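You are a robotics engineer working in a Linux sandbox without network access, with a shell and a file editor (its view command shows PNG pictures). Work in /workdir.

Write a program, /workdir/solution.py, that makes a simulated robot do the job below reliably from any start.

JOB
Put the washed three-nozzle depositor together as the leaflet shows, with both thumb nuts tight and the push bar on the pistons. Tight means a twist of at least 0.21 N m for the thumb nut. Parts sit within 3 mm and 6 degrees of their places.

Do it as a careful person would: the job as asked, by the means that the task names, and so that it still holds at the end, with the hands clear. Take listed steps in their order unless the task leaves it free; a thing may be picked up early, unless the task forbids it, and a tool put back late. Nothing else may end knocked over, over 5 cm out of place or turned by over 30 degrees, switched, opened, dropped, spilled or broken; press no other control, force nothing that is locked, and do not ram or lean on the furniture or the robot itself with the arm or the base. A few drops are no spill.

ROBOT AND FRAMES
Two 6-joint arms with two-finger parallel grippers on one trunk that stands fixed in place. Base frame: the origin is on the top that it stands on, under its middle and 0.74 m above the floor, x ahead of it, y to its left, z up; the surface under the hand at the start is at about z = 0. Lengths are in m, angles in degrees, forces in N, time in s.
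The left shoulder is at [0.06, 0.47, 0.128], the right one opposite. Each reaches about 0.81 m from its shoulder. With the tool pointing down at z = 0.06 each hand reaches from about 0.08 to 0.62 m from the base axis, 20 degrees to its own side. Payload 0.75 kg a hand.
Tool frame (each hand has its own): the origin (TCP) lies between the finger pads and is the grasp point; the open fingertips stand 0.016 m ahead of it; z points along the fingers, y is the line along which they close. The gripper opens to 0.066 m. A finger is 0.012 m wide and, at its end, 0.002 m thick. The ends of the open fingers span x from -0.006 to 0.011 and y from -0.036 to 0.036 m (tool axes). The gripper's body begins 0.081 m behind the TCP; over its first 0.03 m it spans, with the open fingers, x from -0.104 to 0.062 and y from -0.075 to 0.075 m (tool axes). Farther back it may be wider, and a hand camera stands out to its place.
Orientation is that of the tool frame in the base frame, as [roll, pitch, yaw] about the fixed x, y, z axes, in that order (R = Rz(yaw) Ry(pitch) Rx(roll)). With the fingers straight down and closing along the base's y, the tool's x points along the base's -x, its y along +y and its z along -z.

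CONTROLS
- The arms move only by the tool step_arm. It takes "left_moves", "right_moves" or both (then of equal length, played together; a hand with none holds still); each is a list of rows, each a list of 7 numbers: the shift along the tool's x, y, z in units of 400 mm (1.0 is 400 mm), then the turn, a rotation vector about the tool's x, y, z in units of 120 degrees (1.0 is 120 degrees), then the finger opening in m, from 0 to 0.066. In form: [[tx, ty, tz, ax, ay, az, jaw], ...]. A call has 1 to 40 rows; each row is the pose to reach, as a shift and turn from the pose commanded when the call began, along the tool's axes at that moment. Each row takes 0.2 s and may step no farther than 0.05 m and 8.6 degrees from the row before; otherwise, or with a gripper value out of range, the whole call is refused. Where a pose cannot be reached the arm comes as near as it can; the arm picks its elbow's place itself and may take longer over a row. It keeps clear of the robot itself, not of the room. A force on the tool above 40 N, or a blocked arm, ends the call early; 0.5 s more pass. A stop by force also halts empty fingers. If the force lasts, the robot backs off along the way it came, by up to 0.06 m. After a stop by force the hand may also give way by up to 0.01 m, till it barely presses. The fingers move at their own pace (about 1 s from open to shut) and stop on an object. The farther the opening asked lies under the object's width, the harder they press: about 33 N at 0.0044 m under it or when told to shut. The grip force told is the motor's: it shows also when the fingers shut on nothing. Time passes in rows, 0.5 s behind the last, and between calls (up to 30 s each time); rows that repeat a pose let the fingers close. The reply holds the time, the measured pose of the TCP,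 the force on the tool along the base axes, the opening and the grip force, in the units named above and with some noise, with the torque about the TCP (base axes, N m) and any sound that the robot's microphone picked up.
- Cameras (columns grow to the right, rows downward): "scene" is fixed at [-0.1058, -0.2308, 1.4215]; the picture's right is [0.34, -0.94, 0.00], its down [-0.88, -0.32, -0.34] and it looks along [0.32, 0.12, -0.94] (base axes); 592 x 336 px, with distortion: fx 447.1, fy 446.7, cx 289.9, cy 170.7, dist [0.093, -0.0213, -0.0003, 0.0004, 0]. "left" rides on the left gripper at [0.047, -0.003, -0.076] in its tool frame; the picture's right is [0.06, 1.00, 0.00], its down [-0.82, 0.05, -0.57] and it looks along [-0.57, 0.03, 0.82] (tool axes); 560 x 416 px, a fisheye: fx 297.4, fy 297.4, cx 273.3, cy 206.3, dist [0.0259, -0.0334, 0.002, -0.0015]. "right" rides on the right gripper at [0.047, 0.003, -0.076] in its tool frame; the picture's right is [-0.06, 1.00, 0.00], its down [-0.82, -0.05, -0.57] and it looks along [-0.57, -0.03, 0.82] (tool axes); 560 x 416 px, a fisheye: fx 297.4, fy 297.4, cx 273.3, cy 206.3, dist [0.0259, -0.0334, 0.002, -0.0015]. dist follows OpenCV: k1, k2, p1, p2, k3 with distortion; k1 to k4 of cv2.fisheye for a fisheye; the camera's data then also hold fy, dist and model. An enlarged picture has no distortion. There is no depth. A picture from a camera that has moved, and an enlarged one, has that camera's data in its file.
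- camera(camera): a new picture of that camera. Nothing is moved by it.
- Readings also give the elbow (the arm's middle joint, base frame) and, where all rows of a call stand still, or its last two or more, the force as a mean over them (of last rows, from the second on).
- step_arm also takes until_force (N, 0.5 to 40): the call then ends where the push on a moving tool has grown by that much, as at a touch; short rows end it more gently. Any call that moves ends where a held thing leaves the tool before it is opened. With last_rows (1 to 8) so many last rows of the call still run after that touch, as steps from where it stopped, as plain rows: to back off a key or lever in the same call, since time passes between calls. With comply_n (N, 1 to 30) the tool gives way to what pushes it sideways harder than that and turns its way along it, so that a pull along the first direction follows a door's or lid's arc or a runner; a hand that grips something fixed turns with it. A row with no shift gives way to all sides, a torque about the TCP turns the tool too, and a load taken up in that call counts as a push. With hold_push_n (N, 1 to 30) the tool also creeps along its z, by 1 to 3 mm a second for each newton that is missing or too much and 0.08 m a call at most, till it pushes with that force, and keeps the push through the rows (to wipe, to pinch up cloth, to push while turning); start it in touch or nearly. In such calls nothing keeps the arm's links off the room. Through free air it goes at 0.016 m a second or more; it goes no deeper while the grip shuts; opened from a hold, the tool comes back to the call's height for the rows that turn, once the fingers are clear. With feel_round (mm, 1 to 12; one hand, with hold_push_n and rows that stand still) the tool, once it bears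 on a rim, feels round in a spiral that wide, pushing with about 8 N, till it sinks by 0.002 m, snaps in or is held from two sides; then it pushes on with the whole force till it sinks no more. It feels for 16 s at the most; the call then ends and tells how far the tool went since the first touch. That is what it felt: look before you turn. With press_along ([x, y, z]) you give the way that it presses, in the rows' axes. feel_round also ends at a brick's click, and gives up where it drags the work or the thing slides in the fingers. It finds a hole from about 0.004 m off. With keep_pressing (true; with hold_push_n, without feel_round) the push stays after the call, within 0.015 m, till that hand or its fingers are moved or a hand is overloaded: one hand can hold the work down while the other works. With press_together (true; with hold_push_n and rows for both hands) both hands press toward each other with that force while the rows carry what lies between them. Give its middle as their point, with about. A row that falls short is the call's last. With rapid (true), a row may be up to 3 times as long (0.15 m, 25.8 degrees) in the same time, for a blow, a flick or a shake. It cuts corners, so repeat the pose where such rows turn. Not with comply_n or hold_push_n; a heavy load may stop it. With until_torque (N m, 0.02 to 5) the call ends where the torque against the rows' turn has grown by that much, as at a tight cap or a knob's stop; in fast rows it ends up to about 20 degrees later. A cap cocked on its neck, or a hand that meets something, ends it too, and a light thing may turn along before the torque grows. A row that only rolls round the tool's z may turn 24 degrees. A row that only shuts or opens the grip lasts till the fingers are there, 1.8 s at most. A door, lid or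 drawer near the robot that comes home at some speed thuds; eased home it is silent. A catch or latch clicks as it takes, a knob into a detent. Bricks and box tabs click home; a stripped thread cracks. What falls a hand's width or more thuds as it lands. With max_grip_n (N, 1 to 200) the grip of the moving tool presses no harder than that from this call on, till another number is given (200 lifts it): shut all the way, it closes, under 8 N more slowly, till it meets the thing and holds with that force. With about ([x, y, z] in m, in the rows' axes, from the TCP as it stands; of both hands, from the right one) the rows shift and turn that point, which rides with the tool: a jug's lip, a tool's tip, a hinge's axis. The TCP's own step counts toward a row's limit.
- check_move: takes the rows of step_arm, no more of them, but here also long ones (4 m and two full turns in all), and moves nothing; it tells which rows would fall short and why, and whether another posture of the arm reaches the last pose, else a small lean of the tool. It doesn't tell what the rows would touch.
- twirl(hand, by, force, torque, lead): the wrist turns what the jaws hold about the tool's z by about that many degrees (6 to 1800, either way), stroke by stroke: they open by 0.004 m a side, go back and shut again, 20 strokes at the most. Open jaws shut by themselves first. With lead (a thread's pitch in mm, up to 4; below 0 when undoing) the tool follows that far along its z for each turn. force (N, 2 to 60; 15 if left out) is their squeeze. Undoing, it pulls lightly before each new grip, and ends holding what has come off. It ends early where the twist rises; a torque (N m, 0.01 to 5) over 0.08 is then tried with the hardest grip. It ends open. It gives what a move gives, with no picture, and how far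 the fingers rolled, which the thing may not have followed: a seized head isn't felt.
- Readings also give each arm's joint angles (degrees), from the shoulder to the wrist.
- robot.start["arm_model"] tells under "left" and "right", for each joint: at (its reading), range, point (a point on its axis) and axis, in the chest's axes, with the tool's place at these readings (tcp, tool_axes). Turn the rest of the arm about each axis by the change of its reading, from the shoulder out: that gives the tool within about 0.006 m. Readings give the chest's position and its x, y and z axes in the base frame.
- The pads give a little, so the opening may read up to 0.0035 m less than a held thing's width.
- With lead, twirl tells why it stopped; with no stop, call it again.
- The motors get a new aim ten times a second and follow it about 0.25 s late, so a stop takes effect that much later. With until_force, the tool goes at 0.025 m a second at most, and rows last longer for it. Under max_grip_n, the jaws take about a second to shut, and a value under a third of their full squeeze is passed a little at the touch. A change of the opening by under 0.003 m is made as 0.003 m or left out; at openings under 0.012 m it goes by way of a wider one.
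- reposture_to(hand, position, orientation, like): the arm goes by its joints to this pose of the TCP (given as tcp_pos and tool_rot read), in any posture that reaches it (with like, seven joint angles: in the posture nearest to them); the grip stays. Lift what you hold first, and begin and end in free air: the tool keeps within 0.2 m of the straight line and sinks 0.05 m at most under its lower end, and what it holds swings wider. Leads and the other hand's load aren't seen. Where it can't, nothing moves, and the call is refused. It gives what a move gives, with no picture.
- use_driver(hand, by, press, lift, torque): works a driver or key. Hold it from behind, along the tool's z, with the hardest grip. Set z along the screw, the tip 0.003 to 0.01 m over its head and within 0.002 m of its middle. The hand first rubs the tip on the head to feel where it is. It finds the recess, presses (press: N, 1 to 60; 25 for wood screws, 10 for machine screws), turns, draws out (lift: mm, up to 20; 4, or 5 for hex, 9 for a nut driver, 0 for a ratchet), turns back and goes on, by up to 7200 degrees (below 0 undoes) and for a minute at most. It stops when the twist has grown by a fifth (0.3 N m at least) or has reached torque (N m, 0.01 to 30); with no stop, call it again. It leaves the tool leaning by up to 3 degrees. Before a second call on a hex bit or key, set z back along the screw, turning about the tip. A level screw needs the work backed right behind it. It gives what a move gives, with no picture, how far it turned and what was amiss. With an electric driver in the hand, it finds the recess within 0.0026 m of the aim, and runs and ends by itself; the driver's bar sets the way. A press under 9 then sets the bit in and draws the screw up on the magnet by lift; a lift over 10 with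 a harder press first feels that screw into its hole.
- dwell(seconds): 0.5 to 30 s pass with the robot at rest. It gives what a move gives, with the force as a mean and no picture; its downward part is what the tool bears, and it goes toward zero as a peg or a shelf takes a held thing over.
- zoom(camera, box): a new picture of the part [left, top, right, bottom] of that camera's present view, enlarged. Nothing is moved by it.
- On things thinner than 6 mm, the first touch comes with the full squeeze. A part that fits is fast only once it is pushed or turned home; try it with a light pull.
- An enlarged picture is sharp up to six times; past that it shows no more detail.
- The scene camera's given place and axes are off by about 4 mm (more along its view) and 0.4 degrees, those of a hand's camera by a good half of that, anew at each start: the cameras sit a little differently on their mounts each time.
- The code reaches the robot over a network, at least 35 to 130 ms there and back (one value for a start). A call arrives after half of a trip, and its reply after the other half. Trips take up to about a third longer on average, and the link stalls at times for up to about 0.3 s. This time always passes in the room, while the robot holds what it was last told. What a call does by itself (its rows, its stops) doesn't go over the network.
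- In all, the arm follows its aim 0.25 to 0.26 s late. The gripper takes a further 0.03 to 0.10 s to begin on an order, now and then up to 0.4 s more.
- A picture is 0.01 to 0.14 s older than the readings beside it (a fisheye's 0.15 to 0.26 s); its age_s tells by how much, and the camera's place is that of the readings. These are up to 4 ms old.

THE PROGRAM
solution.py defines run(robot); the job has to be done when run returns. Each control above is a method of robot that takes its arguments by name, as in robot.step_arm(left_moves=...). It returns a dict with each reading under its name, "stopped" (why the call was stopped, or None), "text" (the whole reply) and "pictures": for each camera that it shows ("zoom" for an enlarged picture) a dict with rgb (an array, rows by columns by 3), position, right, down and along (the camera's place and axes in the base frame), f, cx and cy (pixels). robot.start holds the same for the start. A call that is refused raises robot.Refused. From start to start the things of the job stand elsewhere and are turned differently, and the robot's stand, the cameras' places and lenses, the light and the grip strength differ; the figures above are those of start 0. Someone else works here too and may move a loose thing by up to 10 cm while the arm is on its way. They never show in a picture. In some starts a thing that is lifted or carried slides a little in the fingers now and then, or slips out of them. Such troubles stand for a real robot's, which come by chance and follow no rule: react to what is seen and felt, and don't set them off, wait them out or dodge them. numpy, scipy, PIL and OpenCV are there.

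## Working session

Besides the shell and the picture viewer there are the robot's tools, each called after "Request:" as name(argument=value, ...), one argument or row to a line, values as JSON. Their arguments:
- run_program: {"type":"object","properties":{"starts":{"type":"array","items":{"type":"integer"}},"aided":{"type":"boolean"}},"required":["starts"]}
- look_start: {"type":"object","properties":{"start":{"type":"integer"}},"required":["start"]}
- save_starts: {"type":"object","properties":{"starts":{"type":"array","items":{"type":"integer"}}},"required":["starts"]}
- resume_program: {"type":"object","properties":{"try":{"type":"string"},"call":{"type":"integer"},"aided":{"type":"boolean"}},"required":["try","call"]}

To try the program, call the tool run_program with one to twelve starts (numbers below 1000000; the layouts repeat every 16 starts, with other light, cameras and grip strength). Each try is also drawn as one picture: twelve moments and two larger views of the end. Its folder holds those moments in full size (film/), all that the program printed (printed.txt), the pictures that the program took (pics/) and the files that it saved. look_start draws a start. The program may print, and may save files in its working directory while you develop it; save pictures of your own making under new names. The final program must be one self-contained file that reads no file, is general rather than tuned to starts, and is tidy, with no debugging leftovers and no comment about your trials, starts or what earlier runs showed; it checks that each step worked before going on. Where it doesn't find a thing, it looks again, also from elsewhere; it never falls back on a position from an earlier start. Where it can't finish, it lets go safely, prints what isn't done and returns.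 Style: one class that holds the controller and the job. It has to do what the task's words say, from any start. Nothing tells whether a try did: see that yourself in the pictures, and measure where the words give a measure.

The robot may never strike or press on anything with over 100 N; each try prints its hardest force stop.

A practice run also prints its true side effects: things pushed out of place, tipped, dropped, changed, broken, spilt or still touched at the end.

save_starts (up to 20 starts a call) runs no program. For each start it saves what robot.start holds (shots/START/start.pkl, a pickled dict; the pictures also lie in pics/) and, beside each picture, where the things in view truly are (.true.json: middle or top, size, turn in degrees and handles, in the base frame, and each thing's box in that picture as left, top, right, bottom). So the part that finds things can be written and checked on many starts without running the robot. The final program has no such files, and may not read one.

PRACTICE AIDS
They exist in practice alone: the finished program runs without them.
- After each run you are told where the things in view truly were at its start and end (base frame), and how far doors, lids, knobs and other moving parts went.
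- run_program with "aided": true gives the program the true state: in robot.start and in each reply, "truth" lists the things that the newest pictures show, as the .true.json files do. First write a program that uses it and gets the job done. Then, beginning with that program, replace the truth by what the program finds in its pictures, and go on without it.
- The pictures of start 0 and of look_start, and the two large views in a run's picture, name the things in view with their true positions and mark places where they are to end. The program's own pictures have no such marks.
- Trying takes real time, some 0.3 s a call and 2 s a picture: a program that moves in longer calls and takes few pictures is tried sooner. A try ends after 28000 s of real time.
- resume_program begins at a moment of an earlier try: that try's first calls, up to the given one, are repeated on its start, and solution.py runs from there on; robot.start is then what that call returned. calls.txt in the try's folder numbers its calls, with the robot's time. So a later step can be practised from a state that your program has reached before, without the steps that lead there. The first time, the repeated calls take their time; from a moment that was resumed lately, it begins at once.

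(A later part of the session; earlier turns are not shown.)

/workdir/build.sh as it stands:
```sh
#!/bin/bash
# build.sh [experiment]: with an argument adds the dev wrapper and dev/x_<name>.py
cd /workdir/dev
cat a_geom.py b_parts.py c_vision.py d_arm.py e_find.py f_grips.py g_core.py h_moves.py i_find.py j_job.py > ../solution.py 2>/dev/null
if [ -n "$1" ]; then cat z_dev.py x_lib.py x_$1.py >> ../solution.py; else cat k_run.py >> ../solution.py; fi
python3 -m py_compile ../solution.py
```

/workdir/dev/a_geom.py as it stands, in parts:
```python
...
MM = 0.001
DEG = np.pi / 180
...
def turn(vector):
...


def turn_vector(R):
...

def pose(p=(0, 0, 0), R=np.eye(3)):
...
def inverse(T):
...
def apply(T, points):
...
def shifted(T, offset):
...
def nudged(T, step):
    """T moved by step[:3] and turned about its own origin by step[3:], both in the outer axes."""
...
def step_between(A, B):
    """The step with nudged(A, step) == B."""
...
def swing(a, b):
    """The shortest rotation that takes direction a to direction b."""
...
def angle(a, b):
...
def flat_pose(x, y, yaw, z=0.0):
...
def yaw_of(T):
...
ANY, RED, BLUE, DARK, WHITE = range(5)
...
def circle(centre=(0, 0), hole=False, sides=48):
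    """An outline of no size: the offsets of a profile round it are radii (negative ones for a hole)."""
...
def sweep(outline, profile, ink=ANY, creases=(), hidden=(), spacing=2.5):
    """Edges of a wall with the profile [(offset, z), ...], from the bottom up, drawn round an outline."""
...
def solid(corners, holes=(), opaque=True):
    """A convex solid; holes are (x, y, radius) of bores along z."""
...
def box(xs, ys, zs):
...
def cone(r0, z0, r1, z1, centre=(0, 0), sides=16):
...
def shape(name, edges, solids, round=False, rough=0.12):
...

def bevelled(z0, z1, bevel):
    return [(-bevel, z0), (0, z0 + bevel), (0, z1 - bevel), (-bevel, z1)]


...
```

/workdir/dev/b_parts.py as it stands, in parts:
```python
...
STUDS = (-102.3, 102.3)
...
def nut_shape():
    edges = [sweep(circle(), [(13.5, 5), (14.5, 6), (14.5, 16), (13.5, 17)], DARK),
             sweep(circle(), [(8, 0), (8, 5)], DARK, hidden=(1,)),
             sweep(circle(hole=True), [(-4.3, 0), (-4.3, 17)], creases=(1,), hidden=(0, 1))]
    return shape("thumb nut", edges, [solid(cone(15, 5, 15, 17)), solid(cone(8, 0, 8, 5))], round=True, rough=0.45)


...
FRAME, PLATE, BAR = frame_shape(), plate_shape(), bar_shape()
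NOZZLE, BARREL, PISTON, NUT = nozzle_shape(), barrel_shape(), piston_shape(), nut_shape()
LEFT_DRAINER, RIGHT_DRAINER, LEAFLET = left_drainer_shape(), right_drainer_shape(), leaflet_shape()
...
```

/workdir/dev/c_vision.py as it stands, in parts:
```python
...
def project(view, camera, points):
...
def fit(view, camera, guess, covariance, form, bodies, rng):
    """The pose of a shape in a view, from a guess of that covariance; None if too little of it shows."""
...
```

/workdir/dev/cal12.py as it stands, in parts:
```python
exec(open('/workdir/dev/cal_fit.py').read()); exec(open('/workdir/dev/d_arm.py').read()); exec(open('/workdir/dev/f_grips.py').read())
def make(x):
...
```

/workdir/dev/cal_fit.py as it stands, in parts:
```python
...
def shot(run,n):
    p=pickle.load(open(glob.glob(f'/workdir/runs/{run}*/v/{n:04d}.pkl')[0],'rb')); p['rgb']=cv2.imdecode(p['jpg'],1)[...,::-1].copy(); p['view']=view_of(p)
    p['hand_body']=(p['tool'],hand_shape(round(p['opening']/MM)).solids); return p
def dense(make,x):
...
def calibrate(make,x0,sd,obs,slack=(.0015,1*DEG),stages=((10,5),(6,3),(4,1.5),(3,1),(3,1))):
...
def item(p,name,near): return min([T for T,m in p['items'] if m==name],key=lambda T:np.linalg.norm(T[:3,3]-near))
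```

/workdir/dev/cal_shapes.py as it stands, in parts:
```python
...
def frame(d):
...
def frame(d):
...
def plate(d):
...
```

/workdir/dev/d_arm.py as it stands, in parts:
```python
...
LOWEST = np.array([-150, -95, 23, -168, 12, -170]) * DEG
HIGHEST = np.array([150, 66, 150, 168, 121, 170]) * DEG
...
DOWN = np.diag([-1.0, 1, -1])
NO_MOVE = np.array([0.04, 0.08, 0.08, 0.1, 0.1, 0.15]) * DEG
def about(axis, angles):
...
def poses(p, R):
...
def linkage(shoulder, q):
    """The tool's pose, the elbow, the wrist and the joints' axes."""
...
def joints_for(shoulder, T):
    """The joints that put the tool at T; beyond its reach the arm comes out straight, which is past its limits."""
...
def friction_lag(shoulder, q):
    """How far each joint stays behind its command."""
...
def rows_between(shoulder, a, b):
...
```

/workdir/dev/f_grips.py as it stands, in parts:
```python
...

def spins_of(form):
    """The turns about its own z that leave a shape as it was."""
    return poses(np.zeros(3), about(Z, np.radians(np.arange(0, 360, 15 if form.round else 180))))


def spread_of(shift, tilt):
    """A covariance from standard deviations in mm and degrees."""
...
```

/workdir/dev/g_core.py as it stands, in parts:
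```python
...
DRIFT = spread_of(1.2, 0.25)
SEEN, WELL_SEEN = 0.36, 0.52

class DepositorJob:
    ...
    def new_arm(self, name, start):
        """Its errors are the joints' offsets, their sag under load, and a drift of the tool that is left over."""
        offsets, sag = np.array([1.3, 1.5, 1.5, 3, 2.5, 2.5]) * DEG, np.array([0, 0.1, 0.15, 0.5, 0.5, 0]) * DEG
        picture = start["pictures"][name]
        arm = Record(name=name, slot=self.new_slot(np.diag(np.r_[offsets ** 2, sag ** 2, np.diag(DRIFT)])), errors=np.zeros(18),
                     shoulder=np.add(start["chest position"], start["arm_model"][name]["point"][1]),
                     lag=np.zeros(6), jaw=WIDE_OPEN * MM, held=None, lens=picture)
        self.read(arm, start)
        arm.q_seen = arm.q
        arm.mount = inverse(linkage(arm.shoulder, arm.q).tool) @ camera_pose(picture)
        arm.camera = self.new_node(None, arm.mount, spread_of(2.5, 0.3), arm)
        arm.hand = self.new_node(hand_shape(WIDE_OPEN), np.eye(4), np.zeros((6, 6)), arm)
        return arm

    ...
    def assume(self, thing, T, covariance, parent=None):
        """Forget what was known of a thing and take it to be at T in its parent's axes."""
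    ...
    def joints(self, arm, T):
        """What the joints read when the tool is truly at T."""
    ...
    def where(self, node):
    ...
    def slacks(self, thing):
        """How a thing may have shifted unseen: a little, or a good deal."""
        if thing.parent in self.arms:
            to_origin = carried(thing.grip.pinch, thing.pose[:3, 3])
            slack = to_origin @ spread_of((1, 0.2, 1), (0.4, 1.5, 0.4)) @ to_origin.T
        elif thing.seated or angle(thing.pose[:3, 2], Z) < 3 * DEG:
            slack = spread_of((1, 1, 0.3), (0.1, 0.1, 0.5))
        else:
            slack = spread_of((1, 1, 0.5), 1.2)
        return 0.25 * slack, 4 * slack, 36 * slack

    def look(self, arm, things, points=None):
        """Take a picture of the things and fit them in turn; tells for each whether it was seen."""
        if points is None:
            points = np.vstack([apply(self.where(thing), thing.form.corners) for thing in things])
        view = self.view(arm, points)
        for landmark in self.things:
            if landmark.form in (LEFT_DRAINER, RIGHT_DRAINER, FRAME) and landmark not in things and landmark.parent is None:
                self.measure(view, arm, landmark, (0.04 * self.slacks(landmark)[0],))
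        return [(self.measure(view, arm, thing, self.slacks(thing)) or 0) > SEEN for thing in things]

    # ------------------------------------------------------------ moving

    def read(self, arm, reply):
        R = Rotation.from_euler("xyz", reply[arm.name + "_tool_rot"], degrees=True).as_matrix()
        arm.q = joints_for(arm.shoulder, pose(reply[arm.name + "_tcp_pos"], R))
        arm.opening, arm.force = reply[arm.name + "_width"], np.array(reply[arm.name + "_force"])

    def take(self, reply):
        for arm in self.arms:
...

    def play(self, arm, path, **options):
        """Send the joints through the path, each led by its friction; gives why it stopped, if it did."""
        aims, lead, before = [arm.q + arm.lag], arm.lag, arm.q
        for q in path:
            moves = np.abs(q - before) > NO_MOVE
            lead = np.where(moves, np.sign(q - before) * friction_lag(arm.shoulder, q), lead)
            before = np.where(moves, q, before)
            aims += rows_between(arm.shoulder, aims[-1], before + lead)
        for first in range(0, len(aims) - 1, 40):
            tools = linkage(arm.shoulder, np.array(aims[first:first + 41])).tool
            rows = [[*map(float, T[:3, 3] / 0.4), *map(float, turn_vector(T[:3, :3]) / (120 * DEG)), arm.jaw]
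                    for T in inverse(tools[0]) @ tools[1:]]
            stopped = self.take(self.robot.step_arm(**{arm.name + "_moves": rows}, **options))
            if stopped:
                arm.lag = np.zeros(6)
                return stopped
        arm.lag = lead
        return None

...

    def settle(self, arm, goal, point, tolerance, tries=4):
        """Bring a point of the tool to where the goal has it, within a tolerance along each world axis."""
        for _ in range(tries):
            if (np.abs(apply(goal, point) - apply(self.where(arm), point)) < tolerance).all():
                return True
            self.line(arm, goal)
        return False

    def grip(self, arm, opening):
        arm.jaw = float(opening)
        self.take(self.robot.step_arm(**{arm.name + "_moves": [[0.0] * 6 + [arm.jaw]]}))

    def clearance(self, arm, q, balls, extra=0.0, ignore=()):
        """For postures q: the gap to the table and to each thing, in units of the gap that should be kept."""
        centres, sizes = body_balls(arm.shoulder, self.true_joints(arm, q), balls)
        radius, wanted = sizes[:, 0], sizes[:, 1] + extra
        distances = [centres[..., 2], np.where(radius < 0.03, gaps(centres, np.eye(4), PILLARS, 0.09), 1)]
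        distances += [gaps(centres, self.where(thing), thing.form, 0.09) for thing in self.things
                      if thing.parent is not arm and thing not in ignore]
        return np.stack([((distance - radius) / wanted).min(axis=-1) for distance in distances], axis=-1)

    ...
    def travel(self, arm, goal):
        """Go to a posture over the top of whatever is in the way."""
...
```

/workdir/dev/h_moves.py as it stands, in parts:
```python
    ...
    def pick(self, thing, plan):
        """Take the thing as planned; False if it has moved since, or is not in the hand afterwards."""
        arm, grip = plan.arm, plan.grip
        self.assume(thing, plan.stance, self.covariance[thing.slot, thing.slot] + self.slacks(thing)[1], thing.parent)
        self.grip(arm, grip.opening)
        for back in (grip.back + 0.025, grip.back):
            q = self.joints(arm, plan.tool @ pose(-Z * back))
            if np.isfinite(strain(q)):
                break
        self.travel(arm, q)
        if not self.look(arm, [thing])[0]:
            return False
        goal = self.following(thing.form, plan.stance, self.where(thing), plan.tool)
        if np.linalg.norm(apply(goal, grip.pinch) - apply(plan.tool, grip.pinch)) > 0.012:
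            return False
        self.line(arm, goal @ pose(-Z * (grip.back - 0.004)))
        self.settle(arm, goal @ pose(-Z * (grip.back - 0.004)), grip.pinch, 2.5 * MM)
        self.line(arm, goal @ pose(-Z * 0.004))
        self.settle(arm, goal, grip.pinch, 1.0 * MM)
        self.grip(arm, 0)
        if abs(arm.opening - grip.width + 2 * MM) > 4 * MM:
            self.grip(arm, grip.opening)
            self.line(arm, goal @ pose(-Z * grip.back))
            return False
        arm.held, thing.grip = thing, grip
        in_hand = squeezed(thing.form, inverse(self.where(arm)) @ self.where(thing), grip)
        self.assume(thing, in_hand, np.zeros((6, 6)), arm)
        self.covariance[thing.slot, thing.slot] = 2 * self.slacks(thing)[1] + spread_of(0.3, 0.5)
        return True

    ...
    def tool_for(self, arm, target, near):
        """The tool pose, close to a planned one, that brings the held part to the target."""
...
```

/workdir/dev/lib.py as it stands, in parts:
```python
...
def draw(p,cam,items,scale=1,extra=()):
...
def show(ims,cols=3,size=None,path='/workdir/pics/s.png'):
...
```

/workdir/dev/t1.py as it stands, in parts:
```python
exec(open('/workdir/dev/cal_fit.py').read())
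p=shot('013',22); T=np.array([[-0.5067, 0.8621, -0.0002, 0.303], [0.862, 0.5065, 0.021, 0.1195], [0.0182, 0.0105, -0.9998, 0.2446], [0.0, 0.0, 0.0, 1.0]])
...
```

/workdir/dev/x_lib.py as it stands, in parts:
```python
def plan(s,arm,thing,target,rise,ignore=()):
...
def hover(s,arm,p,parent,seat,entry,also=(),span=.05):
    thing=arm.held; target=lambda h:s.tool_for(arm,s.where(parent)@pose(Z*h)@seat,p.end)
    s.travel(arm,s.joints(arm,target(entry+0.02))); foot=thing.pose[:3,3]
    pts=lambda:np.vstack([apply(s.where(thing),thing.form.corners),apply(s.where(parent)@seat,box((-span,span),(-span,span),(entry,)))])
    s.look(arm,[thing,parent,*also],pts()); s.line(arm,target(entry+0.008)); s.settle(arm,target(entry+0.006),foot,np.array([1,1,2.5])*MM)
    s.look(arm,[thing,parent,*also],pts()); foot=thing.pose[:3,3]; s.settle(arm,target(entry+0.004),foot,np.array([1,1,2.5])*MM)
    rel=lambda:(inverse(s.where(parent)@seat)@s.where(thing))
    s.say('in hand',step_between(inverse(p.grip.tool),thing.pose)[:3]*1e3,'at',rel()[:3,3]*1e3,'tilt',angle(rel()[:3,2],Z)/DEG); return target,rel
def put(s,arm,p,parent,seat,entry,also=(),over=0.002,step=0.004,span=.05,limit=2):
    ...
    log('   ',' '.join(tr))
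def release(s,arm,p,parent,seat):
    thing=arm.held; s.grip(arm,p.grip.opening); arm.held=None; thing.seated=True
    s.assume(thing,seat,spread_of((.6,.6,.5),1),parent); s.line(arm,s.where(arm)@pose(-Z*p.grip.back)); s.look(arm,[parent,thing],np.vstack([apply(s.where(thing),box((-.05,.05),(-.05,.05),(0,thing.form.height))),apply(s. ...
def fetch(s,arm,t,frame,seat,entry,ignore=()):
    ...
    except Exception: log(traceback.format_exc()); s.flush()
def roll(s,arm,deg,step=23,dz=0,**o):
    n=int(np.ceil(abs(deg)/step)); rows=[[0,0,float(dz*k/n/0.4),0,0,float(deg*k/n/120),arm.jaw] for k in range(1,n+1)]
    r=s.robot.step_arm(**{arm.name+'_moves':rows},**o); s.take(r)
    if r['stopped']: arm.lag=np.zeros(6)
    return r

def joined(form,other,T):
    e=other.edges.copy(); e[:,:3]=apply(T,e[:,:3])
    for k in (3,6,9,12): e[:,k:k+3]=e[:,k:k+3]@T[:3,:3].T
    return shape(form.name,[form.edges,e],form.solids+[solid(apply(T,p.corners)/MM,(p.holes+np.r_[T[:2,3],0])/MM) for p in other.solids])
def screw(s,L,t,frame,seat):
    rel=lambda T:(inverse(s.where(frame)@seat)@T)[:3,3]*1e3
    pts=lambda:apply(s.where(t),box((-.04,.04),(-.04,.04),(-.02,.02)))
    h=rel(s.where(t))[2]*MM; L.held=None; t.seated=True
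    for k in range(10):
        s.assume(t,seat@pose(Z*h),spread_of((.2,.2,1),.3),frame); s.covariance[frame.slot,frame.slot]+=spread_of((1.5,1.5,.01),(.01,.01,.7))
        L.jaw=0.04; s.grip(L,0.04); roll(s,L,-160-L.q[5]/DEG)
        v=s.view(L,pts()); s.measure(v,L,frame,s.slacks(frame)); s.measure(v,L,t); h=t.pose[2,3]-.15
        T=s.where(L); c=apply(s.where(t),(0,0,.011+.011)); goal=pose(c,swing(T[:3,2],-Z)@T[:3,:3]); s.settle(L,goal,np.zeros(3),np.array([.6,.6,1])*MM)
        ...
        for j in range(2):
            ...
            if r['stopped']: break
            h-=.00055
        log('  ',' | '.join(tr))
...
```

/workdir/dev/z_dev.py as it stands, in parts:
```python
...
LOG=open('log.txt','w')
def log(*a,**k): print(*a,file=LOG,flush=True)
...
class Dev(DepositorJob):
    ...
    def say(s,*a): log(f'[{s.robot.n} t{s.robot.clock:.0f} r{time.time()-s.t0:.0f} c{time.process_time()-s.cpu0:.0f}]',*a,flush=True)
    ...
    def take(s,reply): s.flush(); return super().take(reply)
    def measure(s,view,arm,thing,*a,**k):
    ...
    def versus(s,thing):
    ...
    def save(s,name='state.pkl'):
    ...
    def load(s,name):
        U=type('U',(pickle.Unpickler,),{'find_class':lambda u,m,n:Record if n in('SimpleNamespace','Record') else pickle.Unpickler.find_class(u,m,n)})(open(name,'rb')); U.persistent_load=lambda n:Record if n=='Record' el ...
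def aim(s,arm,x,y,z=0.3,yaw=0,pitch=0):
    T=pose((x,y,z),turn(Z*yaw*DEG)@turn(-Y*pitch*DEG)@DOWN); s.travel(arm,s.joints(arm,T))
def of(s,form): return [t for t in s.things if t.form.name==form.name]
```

Request:
resume_program(
  try="016_start2",
  call=315,
  aided=true,
)

```text
start 2: the program ran to its end; ended at 551 s after 126 calls; force stops 0; side effects: none; picture: runs/019_start2/film.png
truly, at the start (base frame, m): depositor frame middle [0.253, 0.025, 0.086], turned -76.0 degrees; depositor nozzle middle [0.328, 0.362, 0.04], turned -90.0 degrees; depositor barrel middle [0.502, 0.367, 0.019], turned -91.0 degrees; depositor piston middle [0.439, -0.135, 0.074], turned -77.0 degrees; depositor nozzle middle [0.328, 0.3, 0.04], turned -90.0 degrees; depositor barrel middle [0.442, 0.292, 0.048], turned 24.0 degrees; depositor piston middle [0.383, -0.466, 0.011], turned -8.0 degrees; depositor nozzle middle [0.328, 0.238, 0.04], turned -90.0 degrees; depositor barrel middle [0.268, 0.202, 0.048], turned 59.0 degrees; depositor piston middle [0.439, -0.363, 0.074], turned -164.0 degrees; clamp plate middle [0.268, -0.25, 0.024], turned -90.0 degrees; push bar middle [0.344, -0.25, 0.027], turned -90.0 degrees; thumb nut middle [0.219, 0.334, 0.01], turned 109.0 degrees; thumb nut middle [0.449, 0.217, 0.017], turned -92.0 degrees; piston drainer middle [0.34, -0.25, 0.01], turned -90.0 degrees; depositor leaflet middle [0.611, 0.051, 0.133], turned -89.0 degrees
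truly, at the end (base frame, m): depositor frame middle [0.247, 0.027, 0.086], turned -140.0 degrees; depositor nozzle middle [0.29, 0.063, 0.054], turned -153.0 degrees; depositor barrel middle [0.29, 0.063, 0.102], turned 44.0 degrees; depositor piston middle [0.439, -0.135, 0.074], turned -77.0 degrees; depositor nozzle middle [0.247, 0.026, 0.054], turned -138.0 degrees; depositor barrel middle [0.247, 0.026, 0.102], turned -42.0 degrees; depositor piston middle [0.383, -0.466, 0.011], turned -8.0 degrees; depositor nozzle middle [0.205, -0.009, 0.054], turned -49.0 degrees; depositor barrel middle [0.204, -0.009, 0.102], turned -26.0 degrees; depositor piston middle [0.439, -0.363, 0.074], turned -164.0 degrees; clamp plate middle [0.247, 0.027, 0.152], turned -140.0 degrees; push bar middle [0.344, -0.25, 0.027], turned -90.0 degrees; thumb nut middle [0.325, 0.092, 0.157], turned 26.0 degrees; thumb nut middle [0.449, 0.218, 0.017], turned -92.0 degrees; barrel drainer middle [0.34, 0.301, 0.024], turned -90.0 degrees; depositor leaflet middle [0.611, 0.051, 0.133], turned -89.0 degrees
```

```bash
cd /workdir; cat runs/019_start2/log.txt | grep -v '^  view' | cut -c1-900
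```

```text
  [2] step_arm: the left tool went since the first touch: [-0.0015, 0.0023, -0.015] | stopped in row 3 (left hand): it sank and bears again, or is held from two sides; the commanded pose is now the measured one
[2 t395 r50 c0] nut at [-1.3  -4.86  8.13] [  8.6 -13.1  13.1]

[10 t403 r58 c0] nut [-0.01 -0.04  8.37] tool [-0.73  0.13 31.19] .6 true [0.313, 0.099, 0.166] tilt 0 yaw 49.0
   q-1 tz0.03 w28.6 g8.1 [-0.16  0.19 27.5 ] | q159 tz0.06 w28.6 g8.1 [-0.17 -0.88 26.86]
[19 t416 r89 c0] nut [ 0.   -0.02  7.59] tool [ 0.01  0.34 29.74] .5 true [0.313, 0.099, 0.165] tilt 0 yaw 87.0
   q0 tz0.08 w27.7 g8.1 [-0.01 -1.37 28.77] | q160 tz0.04 w27.6 g7.8 [-0.63 -0.32 28.35]
[28 t429 r114 c1] nut [ 0.01 -0.04  6.51] tool [-0.25 -0.18 29.34] 5 true [0.313, 0.099, 0.164] tilt 0 yaw 127.0
   q-1 tz0.06 w26.9 g8.0 [-0.17 -0.08 25.95] | q159 tz0.03 w26.9 g7.9 [-0.12 -0.63 25.6 ]
[38 t443 r140 c1] nut [-0.   -0.02  5.27] tool [ 0.03 -0.07 27.52] 5 true [0.313, 0.099, 0.163] tilt 0 yaw 166.0
   q-1 tz0.06 w26.9 g8.6 [-0.7  -1.52 27.63] | q159 tz0.02 w26.9 g8.1 [-0.77  0.4  27.47]
[47 t456 r168 c1] nut [-0.   -0.02  4.16] tool [-0.07 -0.1  26.72]  true [0.313, 0.099, 0.162] tilt 0 yaw -150.0
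   q-0 tz0.08 w26.9 g8.7 [-0.32 -1.64 25.69] | q160 tz0.04 w26.9 g9.0 [-0.18  0.49 25.34]
[58 t470 r192 c1] nut [ 0.03 -0.09  3.06] tool [-0.58  0.7  26.57] 8 true [0.313, 0.099, 0.16] tilt 0 yaw -105.0
   q0 tz0.05 w26.9 g9.3 [-1.06 -2.24 26.07] | q160 tz0.03 w26.9 g8.4 [-0.63  1.66 25.56]
[68 t484 r218 c1] nut [ 0.02 -0.1   2.52] tool [-0.13 -0.37 24.17] 0 true [0.314, 0.099, 0.159] tilt 0 yaw -60.0
   q-0 tz0.01 w26.9 g9.0 [-0.9  -2.61 24.65] | q159 tz0.09 w26.9 g8.4 [-0.61  0.86 24.06]
[79 t498 r243 c2] nut [ 0.06 -0.12  1.17] tool [-1.59 -0.22 23.04] 2 true [0.314, 0.098, 0.158] tilt 0 yaw -14.0
   q1 tz0.11 w26.9 g8.7 [-0.98 -1.28 22.66] | q160 tz0.1 w26.9 g8.9 [-0.67  1.33 22.6 ]
[90 t514 r270 c2] nut [ 0.01 -0.07  0.1 ] tool [-0.86  0.36 23.48] .5 true [0.315, 0.098, 0.157] tilt 0 yaw 31.0
  [92] step_arm: stopped in row 6 (left hand): the held thing left the tool; the commanded pose is now the measured one
   q-31 tz-0.01 w0.0 g12.5 [ 7.76 -4.54 28.85]
[92 t520 r286 c2] saved down.pkl
   q-29.9 tz0.1 w0.0 | q-27.7 tz0.05 w0.0 | q-25.8 tz0.01 w0.0 | q-23.6 tz0.07 w0.0 | q-21.7 tz0.04 w0.0 | q-19.8 tz0.03 w0.0 | q-17.8 tz0.05 w0.0 | q-15.8 tz0.05 w0.0 | q-13.4 tz0.05 w0.0 | q-11.7 tz0.03 w0.0 | q-9.6 tz0.1 w0.0 | q-7.7 tz0.03 w0.0 | q-5.8 tz0.01 w0.0 | q-3.7 tz0.04 w0.0 | q-2.0 tz0.02 w0.0 | q0.2 tz0.04 w0.0 | q2.5 tz0.06 w0.0 | q4.4 tz0.02 w0.0 | q6.3 tz0.02 w0.0 | q8.4 tz0.04 w0.0 | q10.3 tz0.05 w0.0 | q12.0 tz0.03 w0.0 | q14.3 tz0.03 w0.0 | q16.3 tz0.03 w0.0 | q18.1 tz0.04 w0.0
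[0.05, 0.07, 0.03, 0.04]
[126 t551 r380 c2] thumb nut est [322.86  91.33 158.15] tilt 0.1 yaw -139.3 true [0.325, 0.092, 0.157] tilt 0 yaw 26.0
[126 t551 r380 c2] saved state.pkl
```

```bash
cd /workdir
cat > dev/cal13.py <<'E'
exec(open('/workdir/dev/cal_fit.py').read()); exec(open('/workdir/dev/d_arm.py').read()); exec(open('/workdir/dev/f_grips.py').read())
src=open('/workdir/dev/x_lib.py').read(); exec(src[src.index('def joined'):src.index('def screw')])
import os
ns=sorted(int(f[:4]) for f in os.listdir(glob.glob('/workdir/runs/019*')[0]+'/v') if f.endswith('pkl'))[:7]; rng=np.random.default_rng(0); obs=[]
for k,n in enumerate(ns):
    p=shot('019',n); F=item(p,'frame',np.zeros(3)); N=F@pose((-.1023,0,.1575-k*.0011)); out=[]
    for form,T in ((FRAME,F),(PLATE,F@pose((0,0,.142)))):
        r=fit(p['view'],p['cam'],T,spread_of(1.5,.4),form,[p['hand_body'],(N,NUT.solids),(F,FRAME.solids),(F@pose((0,0,.142)),PLATE.solids)],rng); out.append(r.pose)
        print(n,form.name,round(r.support,2),((inverse(F)@r.pose@pose((-.1023,0,0)))[:3,3]*1e3).round(1),end=' | ')
    P=out[1]@pose((-.1023,0,.0155-k*.0011)); r=fit(p['view'],p['cam'],N,spread_of(1.5,.2),NUT,[p['hand_body']],rng); print('nut',round(r.support,2),((inverse(F)@r.pose)[:3,3]*1e3).round(1),'true z',157.5-1.1*k); p['items']=[]; obs.append((p,P))
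def make(x):
    R,c,z0,z1,h=x
    return shape('thumb nut',[sweep(circle(),[(R-c,z0),(R,z0+c),(R,z1-c),(R-c,z1)],DARK),sweep(circle(hole=True),[(-h,0),(-h,z1)],creases=(1,),hidden=(0,1))],[solid(cone(R,z0,R,z1))],True)
x,Ts=calibrate(make,[14.5,1,5,17,4.3],[.5,.5,1,.01,.5],obs,slack=(.0004,.1*DEG),stages=((6,3),(6,3),(6,2.5),(6,2.5)))
ims=[]
for (p,_),T in list(zip(obs,Ts))[::2]:
    c=project(p['view'],p['cam'],apply(T,(0,0,.012)))[0].astype(int); p['rgb']=(255*(p['rgb']/255.)**.6).astype(np.uint8); ims.append(draw(p,p['cam'],[(T,make(x))],3)[c[1]*3-270:c[1]*3+270,c[0]*3-270:c[0]*3+270])
show(ims[:3],3,450)
E
python3 dev/cal13.py
```

```text
6 frame 0.74 [-102.5    0.2   -1.4] | 6 clamp plate 0.81 [-102.4   -0.9  142.7] | nut 0.74 [-102.4   -0.3  158.1] true z 157.5
17 frame 0.81 [-102.6   -0.1   -0.6] | 17 clamp plate 0.8 [-102.5   -1.1  142.7] | nut 0.64 [-102.3   -0.2  157.4] true z 156.4
26 frame 0.78 [-102.6   -0.    -0.7] | 26 clamp plate 0.82 [-102.5   -1.   142.8] | nut 0.66 [-102.4   -0.3  156.1] true z 155.3
35 frame 0.75 [-102.5   -0.    -0.9] | 35 clamp plate 0.82 [-102.5   -1.   142.7] | nut 0.68 [-102.4   -0.3  154.8] true z 154.2
45 frame 0.74 [-102.5   -0.    -0.9] | 45 clamp plate 0.82 [-102.5   -1.   142.7] | nut 0.68 [-102.4   -0.3  153.8] true z 153.1
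54 frame 0.73 [-102.5    0.2   -1.7] | 54 clamp plate 0.77 [-102.3    0.4  142.6] | nut 0.74 [-102.4   -0.6  152.5] true z 152.0
65 frame 0.74 [-102.5    0.3   -1.5] | 65 clamp plate 0.77 [-102.4    0.1  142.8] | nut 0.67 [-102.4   -0.8  151.8] true z 150.9
[14.62  1.45  4.26 17.    4.17] [0.09 0.26 0.55 0.01 0.14] [0.76, 0.63, 0.68, 0.7, 0.69, 0.76, 0.69]
```

View /workdir/pics/s.png

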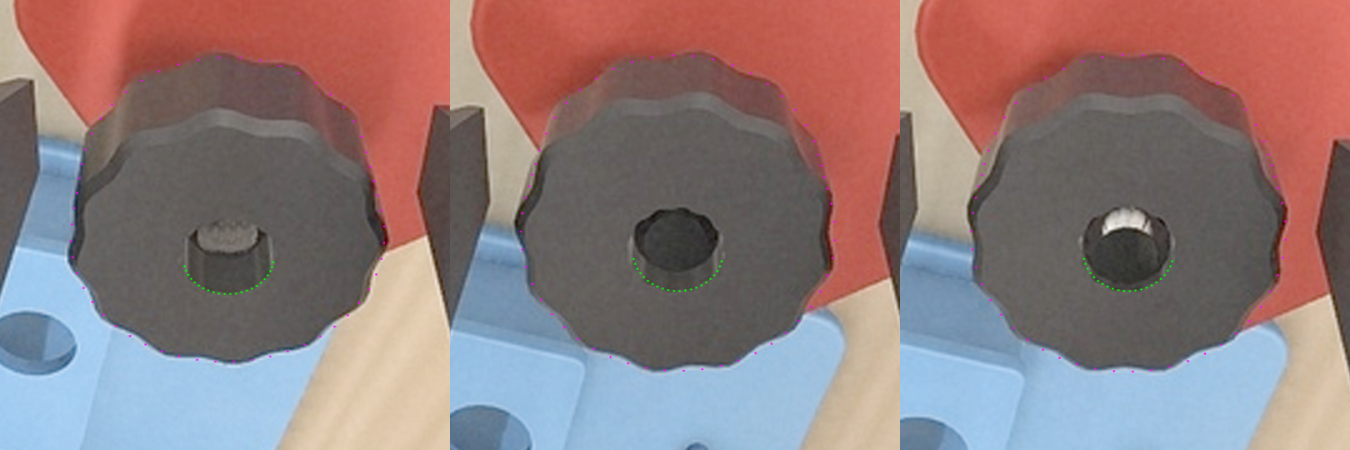

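```bash
cd /workdir; python3 - <<'E'
s=open('dev/b_parts.py').read()
s=s.replace("[(13.5, 5), (14.5, 6), (14.5, 16), (13.5, 17)]","[(13.3, 4.5), (14.6, 5.8), (14.6, 15.7), (13.3, 17)]").replace("[(-4.3, 0), (-4.3, 17)]","[(-4.2, 0), (-4.2, 17)]")
open('dev/b_parts.py','w').write(s)
s=open('dev/a_geom.py').read()
s=s.replace('''def bevelled(''','''def joined(form, other, T, edges):
    """A shape with another one set on it, upright, at T, with or without the other's edges."""
    rows = other.edges.copy() if edges else other.edges[:0]
    rows[:, :15] = (rows[:, :15].reshape(-1, 5, 3) @ T[:3, :3].T).reshape(-1, 15)
    rows[:, :3] += T[:3, 3]
    solids = [solid(apply(T, part.corners) / MM, (part.holes + (*T[:2, 3], 0)) / MM) for part in other.solids]
    return shape(form.name, [form.edges, rows], form.solids + solids)


def bevelled(''')
open('dev/a_geom.py','w').write(s)
s=open('dev/g_core.py').read()
a=s.index('    def play('); b=s.index('    def settle(')
s=s[:a]+'''    def send(self, arm, moves, **options):
        """Command poses given in the axes of the last command; gives why the arm stopped, if it did."""
        rows = [[*map(float, T[:3, 3] / 0.4), *map(float, turn_vector(T[:3, :3]) / (120 * DEG)), arm.jaw] for T in moves]
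        stopped = self.take(self.robot.step_arm(**{arm.name + "_moves": rows}, **options))
        arm.aim = joints_for(arm.shoulder, linkage(arm.shoulder, arm.aim).tool @ moves[-1])
        if stopped:
            arm.aim, arm.lag = arm.q, np.zeros(6)
        return stopped

    def play(self, arm, path, afresh=True, **options):
        """Send the joints through the path, each led by its friction.

        Unless it starts afresh, what the command now lies beyond the arm is kept, as a push or a correction.
        """
        aims, lead, before = [arm.aim if afresh else arm.q + arm.lag], arm.lag, arm.q
        for q in path:
            moves = np.abs(q - before) > NO_MOVE
            lead = np.where(moves, np.sign(q - before) * friction_lag(arm.shoulder, q), lead)
            before = np.where(moves, q, before)
            aims += rows_between(arm.shoulder, aims[-1], before + lead)
        for first in range(0, len(aims) - 1, 40):
            tools = linkage(arm.shoulder, np.array(aims[first:first + 41])).tool
            stopped = self.send(arm, inverse(tools[0]) @ tools[1:], **options)
            if stopped:
                return stopped
        arm.lag = lead
        return None

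    def line(self, arm, goal, step=0.008, **options):
        """Move the tool straight to its true goal."""
        start = self.where(arm)
        way = step_between(start, goal)
        count = int(max(np.linalg.norm(way[:3]) / step, np.linalg.norm(way[3:]) / (3 * DEG))) + 1
        path = self.joints(arm, np.array([nudged(start, way * k / count) for k in range(count + 1)]))
        return self.play(arm, (path[1:] + arm.q - path[0]).clip(LOWEST - 4 * DEG, HIGHEST + 4 * DEG), **options)

    def relax(self, arm):
        """Take the command back to where the arm is, so that it presses on nothing."""
        arm.lag = np.zeros(6)
        self.play(arm, [arm.q])

'''+s[b:]
s=s.replace("            self.line(arm, goal)\n        return False","            self.line(arm, goal, afresh=False)\n        return False")
a=s.index('    def grip('); b=s.index('    def clearance(')
s=s[:a]+'''    def grip(self, arm, opening, force=200):
        arm.jaw = float(opening)
        self.send(arm, [np.eye(4)], max_grip_n=force)

'''+s[b:]
s=s.replace("        arm.q_seen = arm.q\n        arm.mount","        arm.q_seen = arm.aim = arm.q\n        arm.mount")
s=s.replace('''        arm.opening, arm.force = reply[arm.name + "_width"], np.array(reply[arm.name + "_force"])''','''        arm.opening, arm.force = reply[arm.name + "_width"], np.array(reply[arm.name + "_force"])
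        arm.twist = abs(R[:, 2] @ reply[arm.name + "_ft_torque"])''')
a=s.index('    def look('); b=s.index('    # ------------------------------------------------------------ moving')
s=s[:a]+'''    def look(self, arm, things, points=None):
        """Take a picture of the things and fit them in turn; tells for each whether it was seen."""
        if points is None:
            points = np.vstack([apply(self.where(thing), thing.form.corners) for thing in things])
        view = self.view(arm, points)
        for landmark in self.things:
            if landmark.form.name in LANDMARKS and landmark not in things and landmark.parent is None:
                self.measure(view, arm, landmark, (0.04 * self.slacks(landmark)[0],))
        return [(self.measure(view, arm, thing, self.slacks(thing)) or 0) > SEEN for thing in things]

'''+s[b:]
s=s.replace("SEEN, WELL_SEEN =","LANDMARKS = LEFT_DRAINER.name, RIGHT_DRAINER.name, FRAME.name\nSEEN, WELL_SEEN =")
s=s.replace('''        elif thing.seated or angle(thing.pose[:3, 2], Z) < 3 * DEG:
''','''        elif thing.parent:
            slack = spread_of((0.1, 0.1, 0.5), 0.1)
        elif angle(thing.pose[:3, 2], Z) < 3 * DEG:
''')
open('dev/g_core.py','w').write(s)
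s=open('dev/h_moves.py').read()
s+='''
    def offset(self, thing, seat):
        """A thing's pose in the axes of a seat on the frame."""
        return inverse(self.where(self.frame) @ seat) @ self.where(thing)

    def lower(self, arm, seat, near, entry, push=8.0):
        """Take the held part down till it bears, steering it only while it is above its entry; gives its height."""
        thing, stalls, sliding = arm.held, 0, None
        while stalls < 3:
            height = self.offset(thing, seat)[2, 3]
            if height < -3 * MM:
                break
            step = np.clip(0.3 * min(height, abs(height - entry)), 3.5 * MM, 10 * MM)
            goal = shifted(self.where(arm), -Z * step)
            if height > entry:
                goal = self.tool_for(arm, self.where(self.frame) @ pose(Z * (height - step)) @ seat, near)
            if self.line(arm, goal, afresh=False):
                break
            self.trace(arm, seat)
            stalls = stalls + 1 if height - self.offset(thing, seat)[2, 3] < 0.8 * MM else 0
            sliding = arm.force[2] if sliding is None else min(sliding, arm.force[2])
            if stalls and arm.force[2] > max(sliding, 4) + push:
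                break
        return self.offset(thing, seat)[2, 3]

    def feel(self, arm, radius):
        """Feel round with the held part for the hole under it."""
        self.relax(arm)
        down = -self.where(arm)[2, :3]
        self.send(arm, [np.eye(4)] * 3, hold_push_n=8, feel_round=radius, press_along=[*map(float, down)])

    def roll(self, arm, by, step=23 * DEG, axis=0.0, lead=0.0, **options):
        """Turn the wrist about a line along the tool's z, at x = axis, advancing by lead for each turn."""
        while abs(by) > 1e-6:
            part = np.clip(by, -min(170 * DEG, 39 * step), min(170 * DEG, 39 * step))
            angles = np.linspace(0, part, 2 + int(abs(part) / step))[1:]
            stopped = self.send(arm, poses(X * axis + Z * lead * angles[:, None] / (2 * np.pi), about(Z, angles)) @ pose(-X * axis), **options)
            if stopped:
                return stopped
            by -= part
        return None

    def take_nut(self, arm, nut, roll, axis, force):
        """Shut the fingers on a nut that is on its stud, at that roll of the wrist; False if it isn't there."""
        self.grip(arm, 40 * MM)
        self.roll(arm, roll - arm.aim[5])
        self.loosen(self.frame, spread_of((1, 1, 0), (0, 0, 0.5)))
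        if not all(self.look(arm, [self.frame, nut], apply(self.where(nut), box((-0.04, 0.04), (-0.04, 0.04), (-0.02, 0.02))))):
            return False
        R = self.where(arm)[:3, :3]
        goal = pose(apply(self.where(nut), (0, 0, NUT_GRIP)), swing(R[:, 2], -Z) @ R) @ pose(-X * axis)
        self.line(arm, goal)
        self.settle(arm, goal, np.zeros(3), np.array([0.6, 0.6, 1]) * MM)
        self.grip(arm, 0, force)
        return 24 * MM < arm.opening < 32 * MM

    def loosen(self, thing, slack):
        self.covariance[thing.slot, thing.slot] += slack
'''
s=s.replace("        self.assume(thing, plan.stance, self.covariance[thing.slot, thing.slot] + self.slacks(thing)[1], thing.parent)\n","        self.assume(thing, plan.stance, self.covariance[thing.slot, thing.slot] + self.slacks(thing)[1])\n")
open('dev/h_moves.py','w').write(s)
s=open('dev/f_grips.py').read()
s=s.replace("\n\ndef spins_of","NUT_GRIP, PITCH, THREAD = 22 * MM, 1.25 * MM, 7.5 * MM\n\n\ndef spins_of",1)
open('dev/f_grips.py','w').write(s)
s=open('dev/z_dev.py').read()
s=s.replace("s.take(s.robot.start)\n","s.take(s.robot.start)\n    def trace(s,arm,seat): LOG.write('(%.1f %.1f %.1f|%d %d %d) '%(*s.offset(arm.held,seat)[:3,3]*1e3,*arm.force))\n",1)
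open('dev/z_dev.py','w').write(s)
s=open('dev/x_lib.py').read()
s=s[:s.index('def roll')]
a=s.index('def put'); b=s.index('def release')
s=s[:a]+'''def put(s,arm,p,parent,seat,entry,also=(),span=.05,push=8):
    hover(s,arm,p,parent,seat,entry,also,span); h=s.lower(arm,seat,p.end,entry,push); s.say('lowered to',h*1e3); return h
'''+s[b:]
s=s.replace("s.look(arm,[thing,parent,*also]","s.look(arm,[parent,*also,thing]").replace("thing=arm.held; s.grip(arm,p.grip.opening)","thing=arm.held; s.relax(arm); s.grip(arm,p.grip.opening)")
open('dev/x_lib.py','w').write(s)
open('dev/x_6.py','w').write('''
def run_down(s,arm,t,gap):
    while t.pose[2,3]-.15>gap+.0001:
        by=min(320*DEG,(t.pose[2,3]-.15-gap)/PITCH*2*np.pi); ok=s.take_nut(arm,t,-160*DEG,1.2*MM,10); assert ok
        q0=arm.q[5]; p0=s.where(arm)[:3,3]; r=s.roll(arm,by,lead=PITCH,until_torque=.15); s.say('nut z',t.pose[2,3]*1e3-150,s.versus(t)[-40:],'w',arm.opening,'moved',(s.where(arm)[:3,3]-p0)*1e3,'twist',arm.twist,r)
        t.pose=shifted(t.pose,-Z*(arm.q[5]-q0)/2/np.pi*PITCH); s.loosen(t,spread_of((0,0,.1),0))
        if r: break
def over(s,arm,t):
    T=pose(apply(s.where(t),(0,0,NUT_GRIP+.03)),DOWN); q=s.joints(arm,T); q[5]=-160*DEG; s.grip(arm,.044); s.travel(arm,q); s.look(arm,[s.frame,t],apply(s.where(t),box((-0.04, 0.04), (-0.04, 0.04), (-0.02, 0.02))))
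    T=s.where(arm); s.settle(arm,pose(apply(s.where(t),(0,0,NUT_GRIP+.02)),T[:3,:3]),np.zeros(3),.002); s.line(arm,pose(apply(s.where(t),(0,0,NUT_GRIP)),T[:3,:3]))
def off(s,arm): s.relax(arm); s.grip(arm,.044); s.line(arm,shifted(s.where(arm),Z*.03))
def tighten(s,arm,t,upto):
    for k in range(3):
        assert s.take_nut(arm,t,-160*DEG,3.4*MM,200); q0=arm.q[5]
        r=s.roll(arm,300*DEG,step=6*DEG,axis=3.4*MM,lead=PITCH,until_torque=.1); s.say('turned',(arm.q[5]-q0)/DEG,'twist',arm.twist,'w',arm.opening,r); t.pose=shifted(t.pose,-Z*(arm.q[5]-q0)/2/np.pi*PITCH)
        if r: break
    tr=[]
    for j in range(14):
        s.roll(arm,3*DEG,axis=3.4*MM); tr.append(f"q{arm.q[5]/DEG:.1f} aim{arm.aim[5]/DEG:.1f} tz{arm.twist:.2f} w{arm.opening*1e3:.1f}")
        if arm.twist>upto: break
    log('  ',' | '.join(tr)); log([s.robot.dwell(seconds=1)['left_ft_torque'][2] for k in range(3)]); off(s,arm)
def main(s):
    s.load('/workdir/runs/016_start2/onstud.pkl'); L,R=s.left,s.right; frame=s.frame=of(s,FRAME)[0]; plate=of(s,PLATE)[0]; A=L.held; L.held=None
    for a in s.arms: a.aim=a.q; a.lag=np.zeros(6)
    frame.form=joined(FRAME,PLATE,flat_pose(*plate.pose[:2,3],yaw_of(plate.pose),.142),True); s.things.remove(plate)
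    s.assume(A,pose((STUDS[0]*MM,0,.1509)),spread_of((.2,.2,.3),.3),frame); s.loosen(frame,spread_of((2,2,0),(0,0,1))); off(s,L); s.look(L,[frame,A]); s.say(s.versus(A))
    t=[n for n in of(s,NUT) if n is not A][0]; seat=pose((STUDS[1]*MM,0,0.150))
    p=fetch(s,L,t,frame,seat,0.021); h=put(s,L,p,frame,seat,0.021,span=.03,push=4)
    if h>.012: s.feel(L,2); s.say('felt',s.offset(t,seat)[:3,3]*1e3)
    assert s.offset(t,seat)[2,3]<.012
    s.grip(L,.046); L.held=None; s.line(L,s.where(L)@pose(-Z*.025)); s.assume(t,seat@pose(Z*THREAD),spread_of((.2,.2,.4),.3),frame); over(s,L,t); run_down(s,L,t,.0004); s.save('down.pkl')
    tighten(s,L,t,.2); s.say(s.versus(t))
    for n in (A,t,A): over(s,L,n); tighten(s,L,n,.36); s.say(s.versus(n))
    aim(s,L,.25,.45); s.save()
''')
E
./build.sh 6; sed -n '381,384p' runs/019_start2/calls.txt
```

```text
381 482.5 s step_arm
382 483.3 s step_arm
383 484.1 s step_arm
384 485.8 s step_arm
```

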